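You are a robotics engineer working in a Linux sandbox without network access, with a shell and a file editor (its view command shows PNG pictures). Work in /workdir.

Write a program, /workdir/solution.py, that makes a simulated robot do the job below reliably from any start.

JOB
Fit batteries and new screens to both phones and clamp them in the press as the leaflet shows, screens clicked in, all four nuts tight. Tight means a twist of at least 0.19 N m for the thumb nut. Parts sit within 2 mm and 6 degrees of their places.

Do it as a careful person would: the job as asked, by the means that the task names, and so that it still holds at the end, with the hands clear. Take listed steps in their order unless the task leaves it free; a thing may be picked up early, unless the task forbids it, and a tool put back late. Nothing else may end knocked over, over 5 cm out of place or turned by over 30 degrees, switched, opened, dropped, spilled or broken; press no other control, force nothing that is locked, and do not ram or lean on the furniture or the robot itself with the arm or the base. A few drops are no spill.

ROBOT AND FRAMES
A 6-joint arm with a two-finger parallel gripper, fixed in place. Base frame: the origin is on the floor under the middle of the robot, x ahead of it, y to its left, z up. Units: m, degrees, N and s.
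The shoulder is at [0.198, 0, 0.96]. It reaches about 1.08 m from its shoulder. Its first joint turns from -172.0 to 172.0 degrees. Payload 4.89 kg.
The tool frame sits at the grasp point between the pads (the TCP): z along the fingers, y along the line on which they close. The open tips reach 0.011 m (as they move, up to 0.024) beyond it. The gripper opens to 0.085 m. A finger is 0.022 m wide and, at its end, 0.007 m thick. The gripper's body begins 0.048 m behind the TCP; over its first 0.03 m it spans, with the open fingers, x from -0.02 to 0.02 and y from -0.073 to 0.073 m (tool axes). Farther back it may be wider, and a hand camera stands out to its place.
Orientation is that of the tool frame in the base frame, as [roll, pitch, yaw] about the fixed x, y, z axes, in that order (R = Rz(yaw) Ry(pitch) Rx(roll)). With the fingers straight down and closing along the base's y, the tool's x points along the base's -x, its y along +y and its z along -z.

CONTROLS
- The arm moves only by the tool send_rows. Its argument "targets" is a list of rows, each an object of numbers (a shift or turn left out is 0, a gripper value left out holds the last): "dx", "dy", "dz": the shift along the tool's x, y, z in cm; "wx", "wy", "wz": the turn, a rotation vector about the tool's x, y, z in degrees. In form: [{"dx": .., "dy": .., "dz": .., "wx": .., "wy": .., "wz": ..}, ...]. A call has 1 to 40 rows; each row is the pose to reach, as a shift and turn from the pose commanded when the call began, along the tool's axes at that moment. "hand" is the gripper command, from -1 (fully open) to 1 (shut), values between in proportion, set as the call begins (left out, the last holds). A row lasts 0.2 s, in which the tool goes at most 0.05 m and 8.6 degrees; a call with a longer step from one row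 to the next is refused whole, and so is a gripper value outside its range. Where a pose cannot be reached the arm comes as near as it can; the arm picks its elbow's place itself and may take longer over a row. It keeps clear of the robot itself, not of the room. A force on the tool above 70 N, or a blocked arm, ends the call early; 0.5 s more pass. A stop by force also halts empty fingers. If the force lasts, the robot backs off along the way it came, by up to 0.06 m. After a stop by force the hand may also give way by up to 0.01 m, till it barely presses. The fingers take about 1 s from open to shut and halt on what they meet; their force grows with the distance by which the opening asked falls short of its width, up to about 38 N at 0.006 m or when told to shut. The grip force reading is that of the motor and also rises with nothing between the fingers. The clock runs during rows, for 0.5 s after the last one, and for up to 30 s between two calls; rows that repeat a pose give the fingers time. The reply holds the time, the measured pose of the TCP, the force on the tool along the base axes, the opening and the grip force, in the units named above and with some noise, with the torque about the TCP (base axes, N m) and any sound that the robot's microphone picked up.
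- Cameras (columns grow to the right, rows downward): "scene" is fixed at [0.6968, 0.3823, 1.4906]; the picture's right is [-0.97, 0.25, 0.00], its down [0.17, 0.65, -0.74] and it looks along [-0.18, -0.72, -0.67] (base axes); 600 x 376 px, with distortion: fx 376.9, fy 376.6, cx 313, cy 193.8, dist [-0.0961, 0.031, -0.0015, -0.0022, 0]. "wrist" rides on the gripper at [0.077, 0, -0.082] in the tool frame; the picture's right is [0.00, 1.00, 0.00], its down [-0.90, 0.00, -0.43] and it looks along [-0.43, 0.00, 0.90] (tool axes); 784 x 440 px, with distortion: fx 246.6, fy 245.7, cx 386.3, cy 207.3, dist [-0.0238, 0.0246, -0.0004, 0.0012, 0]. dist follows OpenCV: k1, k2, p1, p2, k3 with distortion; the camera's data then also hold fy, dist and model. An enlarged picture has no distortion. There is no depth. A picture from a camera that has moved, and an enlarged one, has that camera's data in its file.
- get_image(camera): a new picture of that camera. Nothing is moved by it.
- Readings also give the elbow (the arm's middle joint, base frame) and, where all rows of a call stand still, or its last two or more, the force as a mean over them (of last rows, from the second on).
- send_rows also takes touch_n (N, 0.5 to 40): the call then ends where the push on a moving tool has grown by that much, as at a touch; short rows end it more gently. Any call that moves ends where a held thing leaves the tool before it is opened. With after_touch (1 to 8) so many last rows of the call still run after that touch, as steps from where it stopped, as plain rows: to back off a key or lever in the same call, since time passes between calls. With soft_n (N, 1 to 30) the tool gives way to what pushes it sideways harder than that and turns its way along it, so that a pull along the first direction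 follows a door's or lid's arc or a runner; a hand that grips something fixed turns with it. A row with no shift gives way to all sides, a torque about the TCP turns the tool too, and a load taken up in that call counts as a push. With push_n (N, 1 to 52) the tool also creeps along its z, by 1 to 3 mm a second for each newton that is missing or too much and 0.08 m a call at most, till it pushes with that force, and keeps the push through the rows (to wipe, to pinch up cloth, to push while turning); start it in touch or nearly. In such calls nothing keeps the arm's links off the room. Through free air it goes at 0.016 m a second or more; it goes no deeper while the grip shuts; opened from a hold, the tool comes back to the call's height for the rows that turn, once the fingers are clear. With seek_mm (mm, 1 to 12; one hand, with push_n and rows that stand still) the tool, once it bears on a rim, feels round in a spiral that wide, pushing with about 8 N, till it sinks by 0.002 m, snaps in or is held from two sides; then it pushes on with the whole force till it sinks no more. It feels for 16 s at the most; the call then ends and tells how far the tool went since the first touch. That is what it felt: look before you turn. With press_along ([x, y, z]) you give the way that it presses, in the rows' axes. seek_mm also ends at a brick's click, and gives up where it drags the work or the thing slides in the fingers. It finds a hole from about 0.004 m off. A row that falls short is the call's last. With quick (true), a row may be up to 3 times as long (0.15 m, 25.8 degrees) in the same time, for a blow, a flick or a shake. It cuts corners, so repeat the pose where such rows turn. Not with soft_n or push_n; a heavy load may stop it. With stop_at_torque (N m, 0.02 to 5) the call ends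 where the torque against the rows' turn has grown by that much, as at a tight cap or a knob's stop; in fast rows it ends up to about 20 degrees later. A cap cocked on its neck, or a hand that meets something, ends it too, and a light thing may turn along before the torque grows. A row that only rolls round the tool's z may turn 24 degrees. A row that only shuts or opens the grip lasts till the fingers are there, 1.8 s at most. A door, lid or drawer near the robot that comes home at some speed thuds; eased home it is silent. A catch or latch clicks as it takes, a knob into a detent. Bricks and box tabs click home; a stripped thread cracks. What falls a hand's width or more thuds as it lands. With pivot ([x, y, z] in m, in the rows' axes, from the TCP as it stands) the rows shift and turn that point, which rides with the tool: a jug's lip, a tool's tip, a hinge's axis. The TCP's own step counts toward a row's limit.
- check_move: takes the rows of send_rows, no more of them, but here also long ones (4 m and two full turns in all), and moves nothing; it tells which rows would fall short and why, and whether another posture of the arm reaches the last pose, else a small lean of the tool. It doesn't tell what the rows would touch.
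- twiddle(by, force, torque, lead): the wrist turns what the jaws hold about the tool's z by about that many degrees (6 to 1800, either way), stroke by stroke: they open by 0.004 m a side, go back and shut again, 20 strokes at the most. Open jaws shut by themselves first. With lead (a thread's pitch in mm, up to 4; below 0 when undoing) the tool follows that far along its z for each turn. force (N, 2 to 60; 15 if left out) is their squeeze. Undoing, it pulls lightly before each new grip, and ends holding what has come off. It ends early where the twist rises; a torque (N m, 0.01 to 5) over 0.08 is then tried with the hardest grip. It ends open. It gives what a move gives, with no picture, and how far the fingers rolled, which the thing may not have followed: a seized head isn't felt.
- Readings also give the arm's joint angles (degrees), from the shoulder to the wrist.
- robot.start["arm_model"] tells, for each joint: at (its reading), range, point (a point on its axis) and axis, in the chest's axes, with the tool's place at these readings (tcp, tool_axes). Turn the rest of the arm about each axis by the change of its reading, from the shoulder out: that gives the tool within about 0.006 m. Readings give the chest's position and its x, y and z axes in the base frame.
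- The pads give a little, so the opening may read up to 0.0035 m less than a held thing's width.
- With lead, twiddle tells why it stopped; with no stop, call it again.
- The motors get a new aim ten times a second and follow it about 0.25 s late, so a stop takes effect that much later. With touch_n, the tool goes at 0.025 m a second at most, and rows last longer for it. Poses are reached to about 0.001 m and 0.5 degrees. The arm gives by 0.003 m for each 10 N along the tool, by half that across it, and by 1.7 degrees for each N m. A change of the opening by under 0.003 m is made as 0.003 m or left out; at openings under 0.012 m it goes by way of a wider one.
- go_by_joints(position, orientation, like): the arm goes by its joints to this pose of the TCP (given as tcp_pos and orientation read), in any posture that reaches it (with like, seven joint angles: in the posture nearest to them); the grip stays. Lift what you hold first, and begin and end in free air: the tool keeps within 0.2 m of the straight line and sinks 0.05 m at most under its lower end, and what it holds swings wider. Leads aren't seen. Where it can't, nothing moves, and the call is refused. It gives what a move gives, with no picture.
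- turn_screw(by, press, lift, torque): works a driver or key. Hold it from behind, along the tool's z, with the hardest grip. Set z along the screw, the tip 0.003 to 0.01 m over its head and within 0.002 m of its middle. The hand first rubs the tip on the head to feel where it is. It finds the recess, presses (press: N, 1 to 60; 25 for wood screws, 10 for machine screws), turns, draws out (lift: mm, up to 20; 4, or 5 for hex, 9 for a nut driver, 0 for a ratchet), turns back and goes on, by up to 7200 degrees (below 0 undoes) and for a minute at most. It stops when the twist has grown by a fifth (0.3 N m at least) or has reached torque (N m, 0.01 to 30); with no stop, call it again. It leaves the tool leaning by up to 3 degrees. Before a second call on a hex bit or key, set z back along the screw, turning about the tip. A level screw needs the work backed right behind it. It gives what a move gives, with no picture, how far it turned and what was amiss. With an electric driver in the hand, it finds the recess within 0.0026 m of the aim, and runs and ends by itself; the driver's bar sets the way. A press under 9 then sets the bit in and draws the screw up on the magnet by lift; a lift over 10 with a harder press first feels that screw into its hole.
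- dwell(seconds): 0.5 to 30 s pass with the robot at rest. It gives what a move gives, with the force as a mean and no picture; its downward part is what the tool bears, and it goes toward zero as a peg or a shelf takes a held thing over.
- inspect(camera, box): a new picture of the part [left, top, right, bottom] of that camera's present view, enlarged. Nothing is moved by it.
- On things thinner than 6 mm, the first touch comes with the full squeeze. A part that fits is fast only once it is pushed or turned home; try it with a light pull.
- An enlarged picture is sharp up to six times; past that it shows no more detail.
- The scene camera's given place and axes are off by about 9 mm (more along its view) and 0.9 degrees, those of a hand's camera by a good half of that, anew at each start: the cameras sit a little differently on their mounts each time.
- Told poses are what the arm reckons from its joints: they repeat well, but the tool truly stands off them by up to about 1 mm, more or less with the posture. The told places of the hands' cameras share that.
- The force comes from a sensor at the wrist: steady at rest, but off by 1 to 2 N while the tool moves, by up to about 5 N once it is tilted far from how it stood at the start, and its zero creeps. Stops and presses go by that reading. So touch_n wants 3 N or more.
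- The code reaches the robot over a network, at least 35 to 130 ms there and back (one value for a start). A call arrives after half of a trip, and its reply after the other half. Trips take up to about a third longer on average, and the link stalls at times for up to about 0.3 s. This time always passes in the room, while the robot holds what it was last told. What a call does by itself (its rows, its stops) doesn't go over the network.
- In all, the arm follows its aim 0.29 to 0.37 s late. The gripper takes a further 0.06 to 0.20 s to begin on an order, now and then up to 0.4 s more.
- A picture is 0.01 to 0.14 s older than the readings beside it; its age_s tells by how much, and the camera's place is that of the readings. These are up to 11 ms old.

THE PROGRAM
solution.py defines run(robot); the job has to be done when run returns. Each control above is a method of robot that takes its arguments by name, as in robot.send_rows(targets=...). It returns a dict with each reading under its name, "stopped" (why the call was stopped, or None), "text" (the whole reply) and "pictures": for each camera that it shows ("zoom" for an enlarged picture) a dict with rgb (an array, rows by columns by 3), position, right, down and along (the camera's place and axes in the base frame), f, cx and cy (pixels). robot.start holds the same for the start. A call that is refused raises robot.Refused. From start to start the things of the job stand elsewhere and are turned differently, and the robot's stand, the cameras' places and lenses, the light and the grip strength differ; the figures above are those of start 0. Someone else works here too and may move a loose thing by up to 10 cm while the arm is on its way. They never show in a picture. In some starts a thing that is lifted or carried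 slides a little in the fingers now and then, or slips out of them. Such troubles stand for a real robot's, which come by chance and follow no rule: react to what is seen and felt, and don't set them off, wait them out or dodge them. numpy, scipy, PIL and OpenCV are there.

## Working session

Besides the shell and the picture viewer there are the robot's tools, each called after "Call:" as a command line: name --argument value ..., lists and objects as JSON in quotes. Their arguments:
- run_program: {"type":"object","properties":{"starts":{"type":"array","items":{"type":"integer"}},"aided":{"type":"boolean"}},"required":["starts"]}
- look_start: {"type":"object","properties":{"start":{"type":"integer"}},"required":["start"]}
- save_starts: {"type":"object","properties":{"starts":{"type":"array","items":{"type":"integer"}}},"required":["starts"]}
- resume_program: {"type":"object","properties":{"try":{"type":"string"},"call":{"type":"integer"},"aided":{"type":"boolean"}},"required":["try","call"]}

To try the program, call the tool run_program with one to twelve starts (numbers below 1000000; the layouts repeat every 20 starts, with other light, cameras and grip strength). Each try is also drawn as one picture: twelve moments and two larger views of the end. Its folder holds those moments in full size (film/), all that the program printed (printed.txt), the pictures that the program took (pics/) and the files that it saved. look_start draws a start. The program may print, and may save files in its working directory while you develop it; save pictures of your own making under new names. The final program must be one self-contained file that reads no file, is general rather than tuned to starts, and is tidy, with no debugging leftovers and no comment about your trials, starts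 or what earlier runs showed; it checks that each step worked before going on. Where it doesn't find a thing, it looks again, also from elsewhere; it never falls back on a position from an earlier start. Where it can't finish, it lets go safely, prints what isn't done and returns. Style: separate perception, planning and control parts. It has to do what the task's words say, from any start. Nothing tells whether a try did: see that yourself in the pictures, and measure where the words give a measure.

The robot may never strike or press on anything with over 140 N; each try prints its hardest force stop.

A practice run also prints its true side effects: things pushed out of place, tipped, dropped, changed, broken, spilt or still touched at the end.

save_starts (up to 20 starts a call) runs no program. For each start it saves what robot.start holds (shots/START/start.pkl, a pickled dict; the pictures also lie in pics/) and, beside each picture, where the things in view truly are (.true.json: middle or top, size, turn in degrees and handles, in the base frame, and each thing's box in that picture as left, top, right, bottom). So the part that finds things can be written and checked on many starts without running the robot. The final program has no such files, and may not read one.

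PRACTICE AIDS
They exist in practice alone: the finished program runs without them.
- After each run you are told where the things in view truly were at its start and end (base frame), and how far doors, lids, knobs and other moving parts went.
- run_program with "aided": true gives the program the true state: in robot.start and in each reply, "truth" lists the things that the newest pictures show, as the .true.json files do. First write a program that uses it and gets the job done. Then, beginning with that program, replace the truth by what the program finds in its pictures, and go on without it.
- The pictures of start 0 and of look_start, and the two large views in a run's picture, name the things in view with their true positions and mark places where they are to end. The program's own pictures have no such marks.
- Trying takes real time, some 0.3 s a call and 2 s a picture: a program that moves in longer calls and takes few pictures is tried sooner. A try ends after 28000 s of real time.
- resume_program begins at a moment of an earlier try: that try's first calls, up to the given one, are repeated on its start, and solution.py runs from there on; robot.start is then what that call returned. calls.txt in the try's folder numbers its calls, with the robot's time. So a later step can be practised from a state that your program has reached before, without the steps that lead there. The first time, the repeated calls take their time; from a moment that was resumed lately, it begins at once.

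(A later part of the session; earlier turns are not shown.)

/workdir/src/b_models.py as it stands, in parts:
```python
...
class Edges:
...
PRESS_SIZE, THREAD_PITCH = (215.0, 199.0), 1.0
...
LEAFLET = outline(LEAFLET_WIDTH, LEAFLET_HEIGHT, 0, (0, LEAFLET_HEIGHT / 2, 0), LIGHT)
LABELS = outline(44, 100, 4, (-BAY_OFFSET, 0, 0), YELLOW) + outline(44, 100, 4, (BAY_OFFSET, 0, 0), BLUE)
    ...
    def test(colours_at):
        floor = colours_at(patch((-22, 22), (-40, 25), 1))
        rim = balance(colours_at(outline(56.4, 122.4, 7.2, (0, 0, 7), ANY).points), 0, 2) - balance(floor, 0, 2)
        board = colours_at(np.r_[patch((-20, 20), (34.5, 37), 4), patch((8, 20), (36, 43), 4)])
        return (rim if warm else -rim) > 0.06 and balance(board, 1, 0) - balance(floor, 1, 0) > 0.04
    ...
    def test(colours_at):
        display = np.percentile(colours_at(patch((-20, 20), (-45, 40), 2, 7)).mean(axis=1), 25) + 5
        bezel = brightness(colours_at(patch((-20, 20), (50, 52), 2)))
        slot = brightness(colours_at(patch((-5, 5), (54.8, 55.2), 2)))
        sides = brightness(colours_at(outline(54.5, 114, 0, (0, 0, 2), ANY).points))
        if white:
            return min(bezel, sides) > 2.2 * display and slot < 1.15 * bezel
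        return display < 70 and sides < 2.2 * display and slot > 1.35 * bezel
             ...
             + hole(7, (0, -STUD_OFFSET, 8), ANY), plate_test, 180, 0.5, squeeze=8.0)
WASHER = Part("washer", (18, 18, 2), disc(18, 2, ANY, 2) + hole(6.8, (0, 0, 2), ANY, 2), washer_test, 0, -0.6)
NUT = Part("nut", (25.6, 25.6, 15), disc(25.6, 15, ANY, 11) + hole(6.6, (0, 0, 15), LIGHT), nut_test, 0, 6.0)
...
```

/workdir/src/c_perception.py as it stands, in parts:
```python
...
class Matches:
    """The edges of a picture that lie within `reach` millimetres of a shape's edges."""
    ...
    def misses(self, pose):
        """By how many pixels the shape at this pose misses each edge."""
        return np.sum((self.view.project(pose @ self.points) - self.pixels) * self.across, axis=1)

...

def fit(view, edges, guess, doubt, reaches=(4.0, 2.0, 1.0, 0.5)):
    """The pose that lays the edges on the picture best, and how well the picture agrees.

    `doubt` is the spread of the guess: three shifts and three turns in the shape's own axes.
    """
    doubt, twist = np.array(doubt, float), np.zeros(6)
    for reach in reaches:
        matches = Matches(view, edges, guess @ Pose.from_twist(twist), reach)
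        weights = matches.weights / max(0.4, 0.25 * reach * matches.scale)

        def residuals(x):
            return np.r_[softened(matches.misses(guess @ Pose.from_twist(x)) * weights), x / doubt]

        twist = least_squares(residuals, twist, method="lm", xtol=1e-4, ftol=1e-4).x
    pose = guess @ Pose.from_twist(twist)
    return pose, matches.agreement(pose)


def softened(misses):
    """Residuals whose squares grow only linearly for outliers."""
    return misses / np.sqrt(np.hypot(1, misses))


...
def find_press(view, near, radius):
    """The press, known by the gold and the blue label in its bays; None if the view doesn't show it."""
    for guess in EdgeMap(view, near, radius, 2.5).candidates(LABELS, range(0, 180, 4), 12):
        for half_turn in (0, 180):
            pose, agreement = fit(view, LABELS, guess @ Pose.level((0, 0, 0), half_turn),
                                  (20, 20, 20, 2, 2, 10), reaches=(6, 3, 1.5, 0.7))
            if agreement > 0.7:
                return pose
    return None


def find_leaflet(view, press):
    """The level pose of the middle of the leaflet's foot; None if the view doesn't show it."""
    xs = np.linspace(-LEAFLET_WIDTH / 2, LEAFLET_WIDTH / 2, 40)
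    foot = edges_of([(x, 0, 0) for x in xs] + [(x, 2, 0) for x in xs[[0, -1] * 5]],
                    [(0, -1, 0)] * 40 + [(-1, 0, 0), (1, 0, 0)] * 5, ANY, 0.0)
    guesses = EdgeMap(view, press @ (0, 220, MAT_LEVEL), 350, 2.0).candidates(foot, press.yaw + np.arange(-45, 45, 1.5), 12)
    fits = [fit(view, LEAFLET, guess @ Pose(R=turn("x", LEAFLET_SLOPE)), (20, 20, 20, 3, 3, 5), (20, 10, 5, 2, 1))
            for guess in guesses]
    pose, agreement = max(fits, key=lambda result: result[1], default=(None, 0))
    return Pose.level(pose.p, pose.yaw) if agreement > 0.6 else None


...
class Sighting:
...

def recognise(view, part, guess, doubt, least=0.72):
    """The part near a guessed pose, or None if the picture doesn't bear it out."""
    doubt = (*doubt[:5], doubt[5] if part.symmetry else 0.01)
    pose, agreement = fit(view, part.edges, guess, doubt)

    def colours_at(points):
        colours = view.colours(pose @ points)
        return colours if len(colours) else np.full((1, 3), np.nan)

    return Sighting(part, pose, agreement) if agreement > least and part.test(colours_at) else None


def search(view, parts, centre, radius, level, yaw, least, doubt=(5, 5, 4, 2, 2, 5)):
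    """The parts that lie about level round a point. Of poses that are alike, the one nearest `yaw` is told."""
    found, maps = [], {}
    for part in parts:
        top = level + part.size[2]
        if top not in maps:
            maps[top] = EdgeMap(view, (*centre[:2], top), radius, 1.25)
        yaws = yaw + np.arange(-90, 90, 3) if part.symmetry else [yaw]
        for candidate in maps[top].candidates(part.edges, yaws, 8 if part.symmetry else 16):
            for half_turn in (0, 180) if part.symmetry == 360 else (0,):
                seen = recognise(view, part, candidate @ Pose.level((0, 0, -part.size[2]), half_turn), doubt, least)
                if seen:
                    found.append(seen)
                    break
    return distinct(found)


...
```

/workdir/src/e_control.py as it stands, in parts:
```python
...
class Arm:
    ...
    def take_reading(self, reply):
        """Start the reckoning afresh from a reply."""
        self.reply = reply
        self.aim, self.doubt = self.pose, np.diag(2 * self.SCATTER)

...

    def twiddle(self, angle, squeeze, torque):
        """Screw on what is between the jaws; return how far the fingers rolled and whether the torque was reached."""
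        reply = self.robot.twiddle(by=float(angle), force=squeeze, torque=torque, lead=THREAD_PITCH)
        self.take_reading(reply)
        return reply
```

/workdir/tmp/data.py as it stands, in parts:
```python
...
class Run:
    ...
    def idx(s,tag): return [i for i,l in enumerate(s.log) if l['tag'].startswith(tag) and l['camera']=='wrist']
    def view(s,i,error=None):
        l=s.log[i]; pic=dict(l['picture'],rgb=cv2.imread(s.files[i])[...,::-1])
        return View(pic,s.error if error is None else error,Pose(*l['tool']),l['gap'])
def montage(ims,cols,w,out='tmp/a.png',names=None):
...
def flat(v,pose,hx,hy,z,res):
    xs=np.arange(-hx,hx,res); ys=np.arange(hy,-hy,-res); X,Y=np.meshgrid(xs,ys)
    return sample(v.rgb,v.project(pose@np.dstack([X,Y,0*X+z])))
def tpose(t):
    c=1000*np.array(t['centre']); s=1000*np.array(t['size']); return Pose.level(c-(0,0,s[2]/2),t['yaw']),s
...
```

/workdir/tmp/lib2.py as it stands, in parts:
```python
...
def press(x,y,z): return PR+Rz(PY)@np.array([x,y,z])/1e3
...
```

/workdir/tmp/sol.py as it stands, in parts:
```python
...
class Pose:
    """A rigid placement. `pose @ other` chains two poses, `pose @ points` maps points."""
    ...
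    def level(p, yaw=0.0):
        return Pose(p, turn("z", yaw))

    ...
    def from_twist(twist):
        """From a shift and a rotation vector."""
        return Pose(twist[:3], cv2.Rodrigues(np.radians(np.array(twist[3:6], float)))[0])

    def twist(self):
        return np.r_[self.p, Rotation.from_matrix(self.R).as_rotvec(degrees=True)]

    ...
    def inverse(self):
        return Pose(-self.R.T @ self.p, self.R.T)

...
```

View /workdir/tmp/a.png

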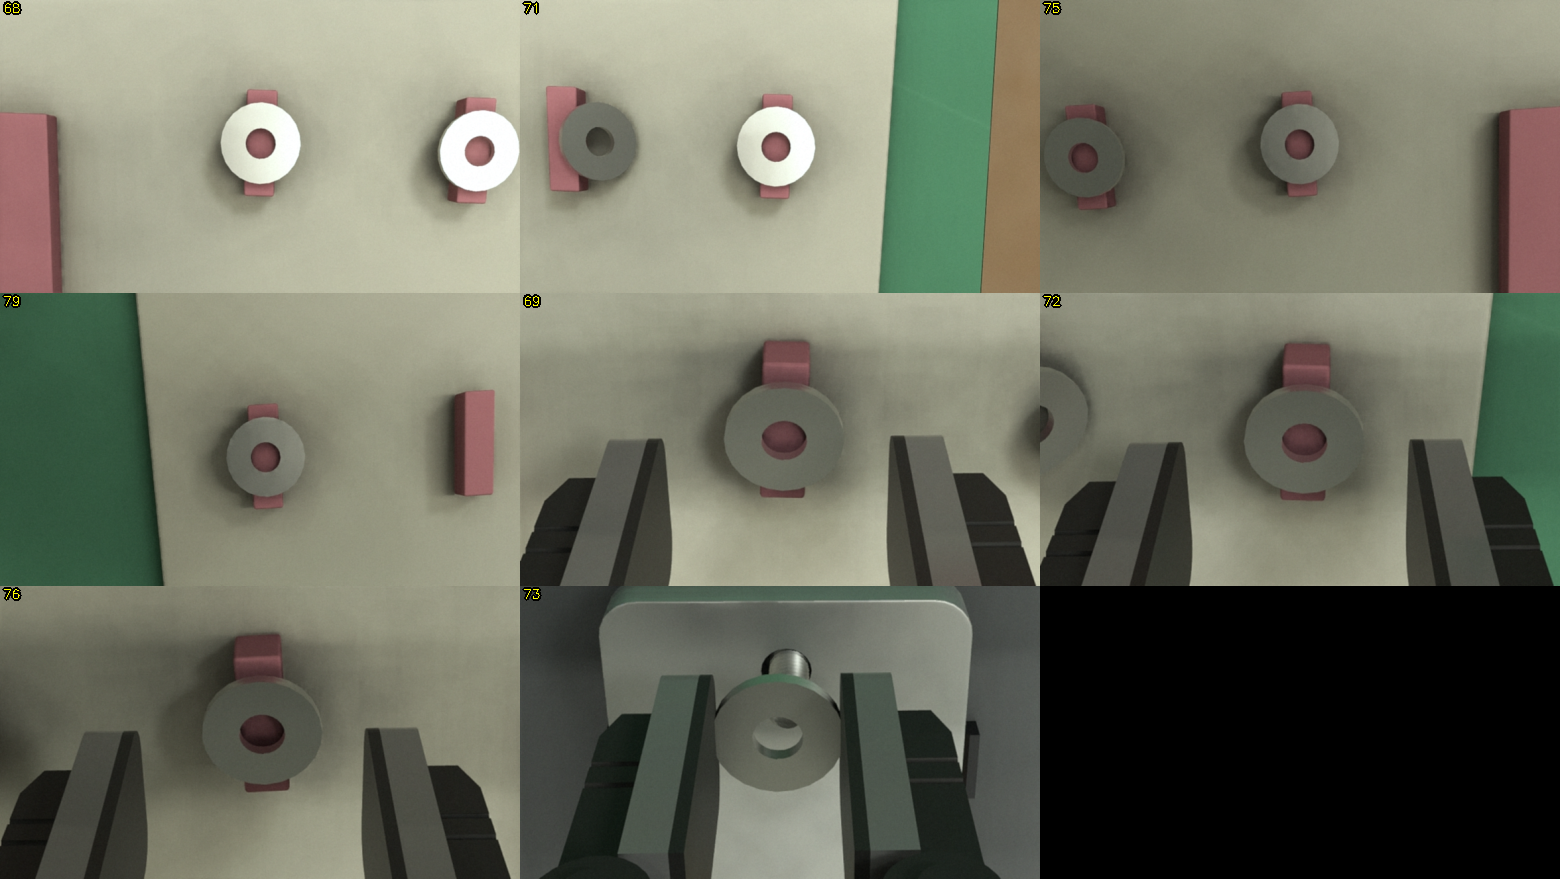

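```bash
cd /workdir && grep -n -A22 'fit_part washer at the front in the gold' runs/017_start38/trace.txt | cut -c1-170 | head -24; tail -5 runs/017_start38/printed.txt; grep -E 'fit \(|< inspect|touch$|< measure' runs/017_start38/trace.txt | cut -c1-150 | head -70
```

```text
485:> fit_part washer at the front in the gold bay #289
486-> look_closely washer #289
487-    #290 381.6 send {'hand': -1.0} p[-322.1   46.2   68.1] F[ 0.4 -0.2  1.1] T0.0 gap 85.1/0.2
488-    #291 382.6 send {'hand': -1.0} p[-322.1   46.4   45.1] F[ 0.9 -0.2  1.3] T0.0 gap 85.1/0.1
489-    #292 picture 68
490-< look_closely washer: <washer [-325.46  -12.9    -1.08   -0.89    0.27   -0.  ] 1.00> (3s)
491-> pick washer #292
492-    #293 384.6 send {'hand': 0.3} p[-322.3   46.6   68.4] F[ 0.1 -0.4  1.3] T-0.03 gap 30.4/0.0
493-    #294 385.8 send {'hand': 0.3} p[-325.5  -13.3   69. ] F[ 0.3 -1.   0.4] T0.01 gap 30.4/0.0
494-    #295 386.8 send {'hand': 0.3} p[-325.7  -13.1   38.5] F[ 0.2 -0.2  0.6] T0.01 gap 30.4/0.0
495-    #296 picture 69
496-      fit (array([ 0.08,  0.05, -0.  , -0.  ,  0.  ,  0.  ]), 0.98)
497-    #297 388.0 send {} p[-325.7  -12.4   30. ] F[ 0.4 -0.8  1.2] T0.02 gap 30.4/0.0
498-    #298 389.4 send {'touch_n': 5.0} p[-325.7  -12.7   22.1] F[ 0.6 -0.8  1.3] T0.0 gap 30.4/0.1
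499-    #299 391.0 send {'hand': 0.67} p[-325.7  -12.7   23.3] F[ 0.2 -0.7  2.2] T0.0 gap 17.9/19.2
500-    #300 391.9 send {} p[-325.6  -12.7   34.2] F[ 0.2 -0.2  0.3] T0.01 gap 12.5/0.1 !! stopped in row 3: the held thing left the tool; the commanded pose is now the m
501-< pick washer: None (8s)
502-> scan  #300
503-    #301 392.9 send {'hand': -1.0} p[-325.5  -13.    68.5] F[ 0.7 -0.3  0.5] T0.0 gap 75.6/0.1
504-    #302 394.6 send {'hand': -1.0} p[-320.8   47.1  196.1] F[ 0.6 -0.5  1.4] T-0.01 gap 84.7/0.1
505-    #303 picture 70
506-< scan : None (3s)
507-> look_closely washer #303
--
FAILED Trouble('the washer at the back in the blue bay could not be fitted')
13 steps; wall 572
    #29 33.6 send {'touch_n': 4.0} p[-0.3 -0.4 24.7] F[0.1 0.2 0.1] T0.0 gap 0.0/34.5 !! stopped in row 9: touch
      fit (array([ 0.06, -0.04, -0.03, -0.02, -0.  ,  0.01]), 1.0)
      fit (array([-0.04, -0.05, -0.19, -0.2 , -0.05,  0.26]), 1.0)
< measure_hold gold phone body: [   0.11   -0.25   21.18 -126.98  127.35    0.31] (1s)
      fit (array([ 0.55,  0.66,  0.1 ,  0.12, -0.12,  0.01]), 1.0)
< inspect_step gold phone body in the gold bay: [ 0.55  0.66  0.1   0.12 -0.12  0.01] (2s)
      fit (array([-0.28,  0.05, -0.04, -0.03,  0.  , -0.03]), 1.0)
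      fit (array([ 0.23, -0.24, -0.42, -0.07, -0.04,  0.17]), 1.0)
< measure_hold blue phone body: [   0.14   -0.23   21.32  126.96 -127.33   -0.16] (1s)
    #78 114.5 send {'touch_n': 6.0} p[51.6 -0.1 20.9] F[-0.1 -0.7  0.2] T0.01 gap 58.1/20.2 !! stopped in row 12: touch
      fit (array([ 0.48, -0.27, -0.07,  0.19, -0.26, -0.15]), 1.0)
< inspect_step blue phone body in the blue bay: [ 0.48 -0.27 -0.07  0.19 -0.26 -0.15] (2s)
      fit (array([ 0.08,  0.26, -0.02, -0.02,  0.  ,  0.05]), 1.0)
      fit (array([-0.24,  1.02, -1.5 ,  2.32, -0.05, -0.32]), 0.89)
< measure_hold battery: [  -1.39   -0.09   25.58 -126.09  125.89   -2.49] (1s)
    #98 139.4 send {'touch_n': 6.0} p[-52.6  -9.   27.2] F[-0.1 -0.4  1.2] T0.01 gap 33.8/20.7 !! stopped in row 13: touch
      fit (array([ 0.56, -0.24,  1.36, -0.3 ,  0.51,  0.1 ]), 0.85)
< inspect_step battery in the gold bay: [ 0.56 -0.24  1.36 -0.3   0.51  0.1 ] (2s)
      fit (array([-0.01,  0.24, -0.01,  0.  ,  0.  ,  0.07]), 0.78)
      fit (array([ 0.42,  0.81, -2.17,  1.33,  0.01, -0.2 ]), 0.94)
< measure_hold battery: [  -0.21   -0.1    25.34 -126.7   126.42   -1.59] (1s)
    #118 163.8 send {'touch_n': 6.0} p[51.6 -7.9 27. ] F[ 0.4 -0.6  0.6] T0.0 gap 33.8/20.4 !! stopped in row 13: touch
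      fit (array([-0.2 ,  0.41,  4.55, -4.81,  0.46, -0.37]), 0.7)
< inspect_step battery in the blue bay: [-0.2   0.41  4.55 -4.81  0.46 -0.37] (3s)
      fit (array([-0.16,  0.29, -0.  , -0.01,  0.  ,  0.02]), 1.0)
      fit (array([-0.11, -0.16,  0.04, -0.37, -0.12,  0.05]), 1.0)
< measure_hold white screen: [   0.15   -0.28   18.63  127.08 -127.23   -0.33] (1s)
    #138 188.8 send {'touch_n': 6.0} p[-52.5   0.8  26.1] F[ 0.3 -1.3  0.8] T0.0 gap 58.1/20.2 !! stopped in row 9: touch
      fit (array([ 0.46,  0.42,  0.21, -0.36, -0.21,  0.16]), 0.99)
< inspect_step white screen in the gold bay: [ 0.46  0.42  0.21 -0.36 -0.21  0.16] (2s)
    #146 199.0 send {'touch_n': 4.0} p[-52.1   0.6  34. ] F[ 0.6 -0.4  0.5] T0.01 gap 0.0/33.3 !! stopped in row 9: touch
      fit (array([-0.14,  0.19, -0.04, -0.03,  0.  , -0.02]), 1.0)
      fit (array([ 0.17,  0.81, -0.69, -0.33, -0.05,  0.35]), 0.91)
< measure_hold black screen: [  -0.67   -0.31   18.89  126.89 -127.46    0.09] (1s)
      fit (array([ 0.93,  0.13, -0.52, -1.02,  0.46,  0.92]), 0.64)
< inspect_step black screen in the blue bay: [ 0.93  0.13 -0.52 -1.02  0.46  0.92] (3s)
    #178 239.1 send {'touch_n': 4.0} p[52.4  0.1 33.8] F[ 0.7 -0.5  1. ] T0.0 gap 0.0/32.7 !! stopped in row 10: touch
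      fit (array([ 0.15, -0.15, -0.04, -0.03,  0.  , -0.07]), 0.86)
      fit (array([-0.12,  0.2 , -0.65,  0.19, -0.14,  0.12]), 0.96)
< measure_hold pad: [  -0.02   -0.31   21.55 -127.32  127.14   -0.25] (1s)
      fit (array([ 0.46,  0.73, -1.04,  0.08, -0.16, -0.16]), 1.0)
< inspect_step pad in the gold bay: [ 0.46  0.73 -1.04  0.08 -0.16 -0.16] (2s)
      fit (array([ 0.06, -0.49, -0.04, -0.03,  0.  , -0.1 ]), 0.87)
      fit (array([ 0.38,  0.1 , -0.83,  0.3 , -0.14,  0.14]), 0.88)
< measure_hold pad: [   0.14   -0.28   21.32 -126.82  127.43   -0.26] (1s)
    #236 309.8 send {'touch_n': 6.0} p[51.7  0.3 29.3] F[0.  0.2 1. ] T0.01 gap 54.0/20.0 !! stopped in row 10: touch
      fit (array([ 0.39,  0.53, -0.21,  0.13, -0.2 , -0.21]), 1.0)
< inspect_step pad in the blue bay: [ 0.39  0.53 -0.21  0.13 -0.2  -0.21] (2s)
      fit (array([-0.03,  0.48, -0.04, -0.04, -0.  ,  0.06]), 0.9)
      fit (array([ 0.21, -0.46, -0.36, -0.52, -0.05,  0.01]), 0.91)
< measure_hold plate: [   0.21   -0.22   20.15  127.19 -127.27   -0.67] (1s)
      fit (array([ 0.64,  0.58,  0.22, -0.41,  0.09, -0.18]), 0.87)
< inspect_step plate in the gold bay: [ 0.64  0.58  0.22 -0.41  0.09 -0.18] (2s)
      fit (array([ 0.13,  0.25, -0.04, -0.04,  0.  ,  0.07]), 0.77)
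      fit (array([-0.25, -0.17, -0.38, -0.12, -0.02,  0.06]), 0.9)
< measure_hold plate: [   0.63   -0.22   20.09  127.3  -127.12    0.03] (1s)
    #284 373.2 send {'touch_n': 6.0} p[51.2  0.5 33.4] F[ 0.7 -0.4 -1.1] T0.0 gap 55.9/42.3 !! stopped in row 27: touch
      fit (array([ 0.34,  0.17, -0.  , -0.54,  0.03, -0.03]), 0.85)
< inspect_step plate in the blue bay: [ 0.34  0.17 -0.   -0.54  0.03 -0.03] (2s)
      fit (array([ 0.08,  0.05, -0.  , -0.  ,  0.  ,  0.  ]), 0.98)
      fit (array([-0.19, -0.02, -0.  , -0.  ,  0.  ,  0.  ]), 0.94)
      fit (array([ 0.24,  0.28, -0.83,  0.  , -0.  ,  0.  ]), 0.96)
< measure_hold washer: [   0.29   -0.27   24.79  127.35 -127.11    0.33] (1s)
    #320 418.3 send {'touch_n': 6.0} p[-52.7 -77.3  46. ] F[-0.1 -0.4  1.8] T0.02 gap 17.9/20.5 !! stopped in row 19: touch
      fit (array([ 0.5 ,  0.05, -0.16,  0.21, -0.43, -0.  ]), 0.89)
< inspect_step washer at the front in the gold bay: [ 0.5   0.05 -0.16  0.21 -0.43 -0.  ] (1s)
      fit (array([-0.05,  0.13,  0.  ,  0.  , -0.  ,  0.  ]), 0.95)
      fit (array([-0.11, -0.01, -0.87, -0.  ,  0.  , -0.  ]), 0.96)
< measure_hold washer: [  -0.42   -0.26   24.23  127.35 -127.1     0.33] (1s)
    #341 447.2 send {'touch_n': 6.0} p[-52.4  77.5  45.9] F[ 0.6 -0.9  1.7] T0.01 gap 17.9/20.7 !! stopped in row 19: touch
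```

```bash
cd /workdir && cat > tmp/t4.py <<'E'
from data import *
ims=[];nm=[]
for d in ('runs/017_start38','runs/017_start45'):
    r=Run(d)
    for i in r.idx('measure_hold batt')+r.idx('inspect_step batt'):
        ims.append(r.view(i).rgb); nm.append(i)
        print(i,[((r.press.inverse()@tpose(x)[0]).twist(),x['size']) for x in r.log[i]['truth'] if x['name']=='slim battery' and abs((r.press.inverse()@tpose(x)[0]).p[0])<100])
print(r.log[i]['truth'][0])
montage(ims,4,400,names=nm)
E
python tmp/t4.py
```

```text
28 [(array([-52.37,  -8.82,  10.56,   0.  ,   0.  ,  -0.1 ]), [0.034, 0.072, 0.004])]
32 [(array([-52.37, -10.24,   2.56,   0.  ,   0.  ,  -0.1 ]), [0.034, 0.072, 0.004]), (array([52.28, -9.  , 10.56,  0.  ,  0.  , -0.1 ]), [0.034, 0.072, 0.004])]
29 [(array([-52.37, -10.24,   2.56,   0.  ,   0.  ,  -0.1 ]), [0.034, 0.072, 0.004])]
33 [(array([-52.37, -10.24,   2.56,   0.  ,   0.  ,  -0.1 ]), [0.034, 0.072, 0.004]), (array([51.57, -9.7 ,  2.56,  0.  ,  0.  , -0.1 ]), [0.034, 0.072, 0.004])]
31 [(array([-52.78,  -8.93,  10.48,   0.  ,   0.  ,  -0.57]), [0.034, 0.072, 0.004])]
35 [(array([-52.78,  -8.93,   2.48,   0.  ,   0.  ,   0.43]), [0.034, 0.072, 0.004]), (array([ 52.59, -10.25,  10.48,   0.  ,   0.  ,  -0.57]), [0.034, 0.072, 0.004])]
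32 [(array([-52.78,  -8.93,   2.48,   0.  ,   0.  ,   0.43]), [0.034, 0.072, 0.004])]
36 [(array([-52.78,  -8.93,   2.48,   0.  ,   0.  ,   0.43]), [0.034, 0.072, 0.004]), (array([51.17, -8.85,  2.48,  0.  ,  0.  ,  0.43]), [0.034, 0.072, 0.004])]
{'name': 'gold phone body', 'centre': [0.625, -0.283, 0.757], 'size': [0.058, 0.124, 0.007], 'yaw': -135.0, 'tilt': 0, 'foot_top_z': [0.754, 0.761]}
```

View /workdir/tmp/a.png

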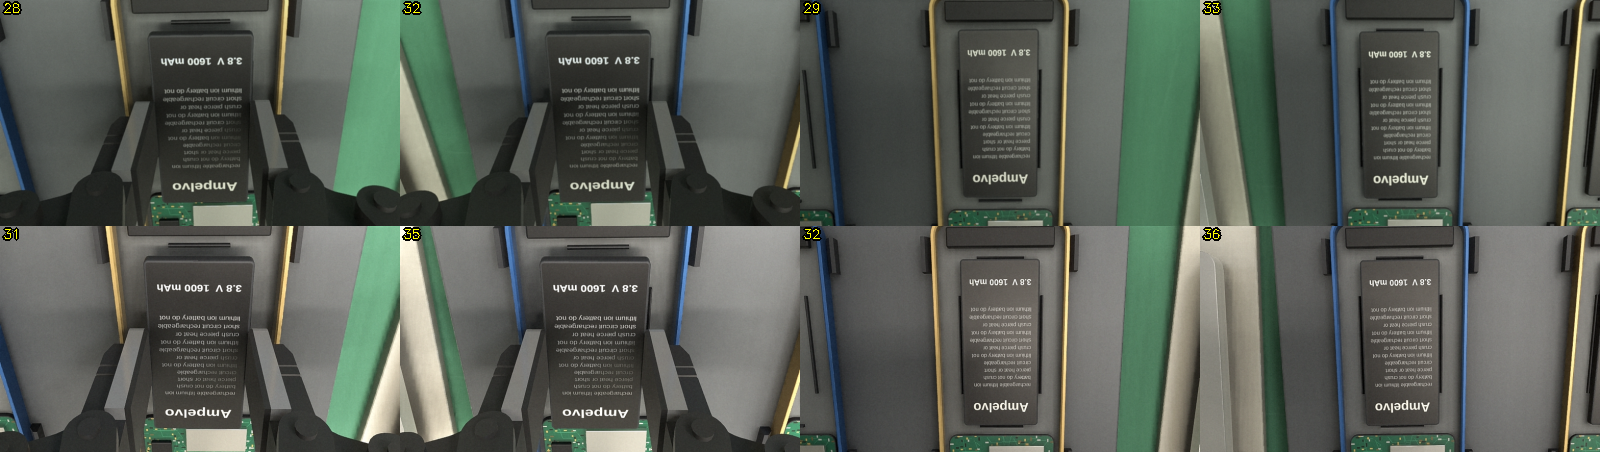

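```bash
cd /workdir && cat > tmp/t4.py <<'E'
from data import *
for d in ('runs/017_start38','runs/017_start45'):
    r=Run(d)
    for tag in ('inspect_step gold','inspect_step batt','inspect_step white','inspect_step black','inspect_step pad','inspect_step plate','inspect_step washer'):
      for i in r.idx(tag)[-1:]:
        print(tag[13:],[(x['name'][:9],x['foot_top_z'],x['tilt']) for x in r.log[i]['truth'] if (abs((r.press.inverse()@tpose(x)[0]).p[:2])<100).all()])
r=Run('runs/017_start38'); print([(x['name'][:9],x['foot_top_z'],x['tilt']) for x in r.log[12]['truth']])
im=[flat(r.view(i),r.press@Pose((b,0,0)),32,64,5,0.2) for i,b in ((29,-52),(33,52))]
r=Run('runs/017_start45'); im+=[flat(r.view(i),r.press@Pose((b,0,0)),32,64,5,0.2) for i,b in ((32,-52),(36,52))]
montage([(x/x.max())**.6*255 for x in im],4,320)
E
python tmp/t4.py
```

```text
gold [('gold phon', [0.754, 0.761], 0)]
batt [('gold phon', [0.754, 0.761], 0), ('slim batt', [0.755, 0.761], 1), ('blue phon', [0.754, 0.761], 0), ('slim batt', [0.755, 0.76], 0)]
white [('gold phon', [0.754, 0.761], 0), ('slim batt', [0.755, 0.761], 1), ('blue phon', [0.754, 0.761], 0), ('slim batt', [0.755, 0.76], 0), ('white scr', [0.761, 0.764], 0)]
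black [('gold phon', [0.754, 0.761], 0), ('slim batt', [0.755, 0.76], 0), ('blue phon', [0.754, 0.761], 0), ('slim batt', [0.756, 0.76], 0), ('white scr', [0.76, 0.762], 0), ('black scr', [0.761, 0.764], 0)]
pad [('gold phon', [0.754, 0.761], 0), ('slim batt', [0.755, 0.76], 0), ('silicone ', [0.762, 0.767], 0), ('blue phon', [0.754, 0.761], 0), ('slim batt', [0.756, 0.76], 0), ('silicone ', [0.762, 0.767], 0), ('white scr', [0.76, 0.762], 0), ('black scr', [0.76, 0.762], 0)]
plate [('gold phon', [0.754, 0.761], 0), ('slim batt', [0.755, 0.76], 0), ('silicone ', [0.762, 0.767], 0), ('press pla', [0.767, 0.775], 0), ('blue phon', [0.754, 0.761], 0), ('slim batt', [0.756, 0.76], 0), ('silicone ', [0.762, 0.767], 0), ('press pla', [0.767, 0.775], 0), ('white scr', [0.76, 0.762], 0), ('black scr', [0.76, 0.762], 0)]
washer [('gold phon', [0.754, 0.761], 0), ('slim batt', [0.755, 0.76], 0), ('silicone ', [0.762, 0.767], 0), ('press pla', [0.767, 0.775], 0), ('washer', [0.775, 0.777], 0), ('blue phon', [0.754, 0.761], 0), ('slim batt', [0.756, 0.76], 0), ('silicone ', [0.762, 0.767], 0), ('press pla', [0.767, 0.775], 0), ('washer', [0.775, 0.777], 0), ('washer', [0.775, 0.777], 0), ('white scr', [0.76, 0.762], 0), ('black scr', [0.76, 0.762], 0)]
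gold [('gold phon', [0.754, 0.761], 0)]
batt [('gold phon', [0.754, 0.761], 0), ('slim batt', [0.755, 0.76], 0), ('blue phon', [0.754, 0.761], 0), ('slim batt', [0.755, 0.76], 0)]
white [('gold phon', [0.754, 0.761], 0), ('slim batt', [0.755, 0.76], 0), ('blue phon', [0.754, 0.761], 0), ('slim batt', [0.755, 0.76], 0), ('white scr', [0.761, 0.764], 0)]
black [('gold phon', [0.754, 0.761], 0), ('slim batt', [0.756, 0.76], 0), ('blue phon', [0.754, 0.761], 0), ('slim batt', [0.755, 0.76], 0), ('white scr', [0.76, 0.762], 0), ('black scr', [0.761, 0.764], 0)]
[('gold phon', [0.753, 0.76], 0), ('slim batt', [0.753, 0.757], 0), ('silicone ', [0.753, 0.758], 0), ('press pla', [0.753, 0.761], 0), ('washer', [0.753, 0.755], 0), ('washer', [0.753, 0.755], 0), ('blue phon', [0.753, 0.76], 0), ('slim batt', [0.753, 0.757], 0), ('silicone ', [0.753, 0.758], 0), ('press pla', [0.753, 0.761], 0), ('washer', [0.753, 0.755], 0), ('washer', [0.753, 0.755], 0), ('white scr', [0.753, 0.755], 0), ('thumb nut', [0.74, 0.755], 0), ('thumb nut', [0.74, 0.755], 0), ('black scr', [0.753, 0.755], 0)]
```

View /workdir/tmp/a.png

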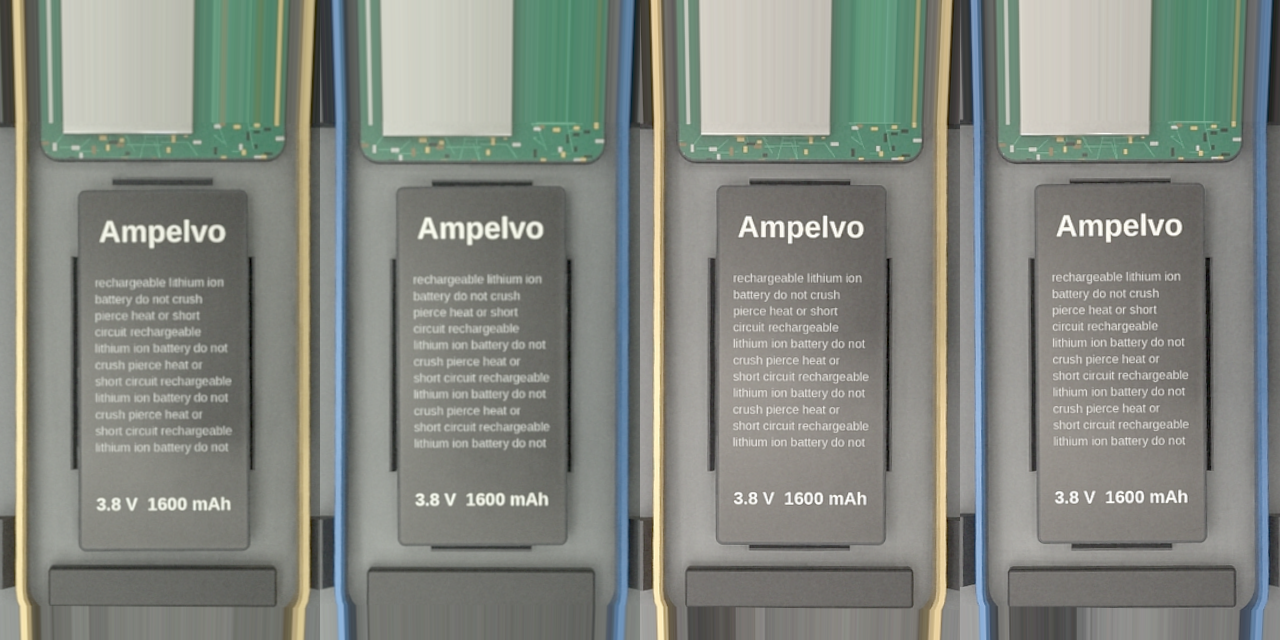

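```bash
cd /workdir && python - <<'E'
import re
p='src/c_perception.py'; s=open(p).read()
old=s[s.index('def fit(view, edges'):s.index('def softened')]
new='''def fit(views, edges, guess, doubt, reaches=(4.0, 2.0, 1.0, 0.5)):
    """The pose that lays the edges on the pictures best, and how well the pictures agree.

    `doubt` is the spread of the guess: three shifts and three turns in the shape's own axes.
    """
    doubt, twist = np.array(doubt, float), np.zeros(6)
    for reach in reaches:
        matches = [Matches(view, edges, guess @ Pose.from_twist(twist), reach) for view in views]
        weights = np.concatenate([match.weights / max(0.4, 0.25 * reach * match.scale) for match in matches])

        def residuals(x):
            pose = guess @ Pose.from_twist(x)
            return np.r_[softened(np.concatenate([match.misses(pose) for match in matches]) * weights), x / doubt]

        twist = least_squares(residuals, twist, method="lm", xtol=1e-4, ftol=1e-4).x
    pose = guess @ Pose.from_twist(twist)
    return pose, float(np.mean([match.agreement(pose) for match in matches]))


'''
s=s.replace(old,new)
s=s.replace("fit(view, LABELS,","fit([view], LABELS,").replace("fit(view, LEAFLET,","fit([view], LEAFLET,")
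old=s[s.index('def recognise('):s.index('def search(')]
new='''def recognise(views, part, guess, doubt, least=0.72):
    """The part near a guessed pose, or None if the pictures don't bear it out."""
    doubt = (*doubt[:5], doubt[5] if part.symmetry else 0.01)
    pose, agreement = fit(views, part.edges, guess, doubt)

    def colours_at(points):
        colours = views[0].colours(pose @ points)
        return colours if len(colours) else np.full((1, 3), np.nan)

    return Sighting(part, pose, agreement) if agreement > least and part.test(colours_at) else None


def on_plane(view, seen, plane):
    """The pose of a part that has been seen, given that it rests on the plane of this pose."""
    x, y, _ = plane.inverse() @ seen.pose.p
    guess = plane @ Pose.level((x, y, 0), (plane.inverse() @ seen.pose).yaw)
    doubt = (3, 3, 0.01, 0.01, 0.01, 3 if seen.part.symmetry else 0.01)
    return fit([view], seen.part.edges, guess, doubt, reaches=(1.5, 1.0))[0]


'''
s=s.replace(old,new)
s=s.replace("seen = recognise(view, part, candidate","seen = recognise([view], part, candidate")
open(p,'w').write(s)

p='src/b_models.py'; s=open(p).read()
s=s.replace("washer_test, 0, -0.6)","washer_test, 0, -2.5)")
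open(p,'w').write(s)

p='src/e_control.py'; s=open(p).read()
old=s[s.index('    def twiddle('):]
new='''    def twiddle(self, angle, torque):
        """Screw on what is between the jaws; return how far the fingers rolled and whether the torque was reached."""
        self.take_reading(self.robot.twiddle(by=float(angle), force=15.0, torque=torque, lead=THREAD_PITCH))
        return abs(self.reply.get("fingers rolled", 0.0)), "rose to the torque" in str(self.reply["stopped"])


'''
s=s.replace(old,new)
open(p,'w').write(s)
E
grep -h -m3 -B1 -A6 'fingers rolled' runs/*/printed.txt | cut -c1-300 | head -40
```

```text
start 179.7 [0.5699, -0.3694, 0.8124] [-179.9, -0.1, 135.2] F [0.4, -0.1, 1.1] T [0.01, 0.18, -0.02] gap 0.0241 17.9 ['stopped in row 16: touch']
tw 241.4 [0.5694, -0.3691, 0.8097] [-179.8, 0.1, -14.6] F [1.15, 0.53, 0.09] T [-0.09, 0.18, -0.02] gap 0.036 0.1 ['fingers rolled: 870.0', 'strokes: 6']
[]
tw 313.1 [0.5695, -0.369, 0.8072] [-179.9, 0.1, -14.7] F [0.89, 0.08, -0.08] T [0.0, 0.11, 0.0] gap 0.036 0.0 ['fingers rolled: 900.0', 'strokes: 6']
[]
tw 392.1 [0.5698, -0.3688, 0.8052] [-179.7, -0.3, 133.2] F [0.48, 0.15, 0.06] T [0.0, 0.08, -0.02] gap 0.0365 0.1 ['fingers rolled: 803.0', 'strokes: 7', 'stopped: the twist at the wrist rose to the torque asked for']
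[]
tw 420.8 [0.5706, -0.3693, 0.805] [-179.5, -0.2, 144.4] F [0.57, 0.25, -0.02] T [0.01, 0.09, -0.01] gap 0.0383 0.0 ['fingers rolled: 170.0', 'strokes: 4', 'stopped: the twist at the wrist rose to the torque asked for']
[]
tight 475.1 [0.5698, -0.3687, 0.8039] [-178.7, -0.3, 144.9] F [0.9, -0.13, -0.13] T [0.05, 0.17, -0.02] gap 0.0383 0.2 ['fingers rolled: 720.0', 'strokes: 6']
tight 488.4 [0.5699, -0.3689, 0.804] [-179.0, -0.1, 141.8] F [0.24, 0.68, 0.09] T [-0.1, 0.03, -0.01] gap 0.0365 0.0 ['fingers rolled: 1.0', 'strokes: 2', 'stopped: the twist at the wrist rose to the torque asked for']
```

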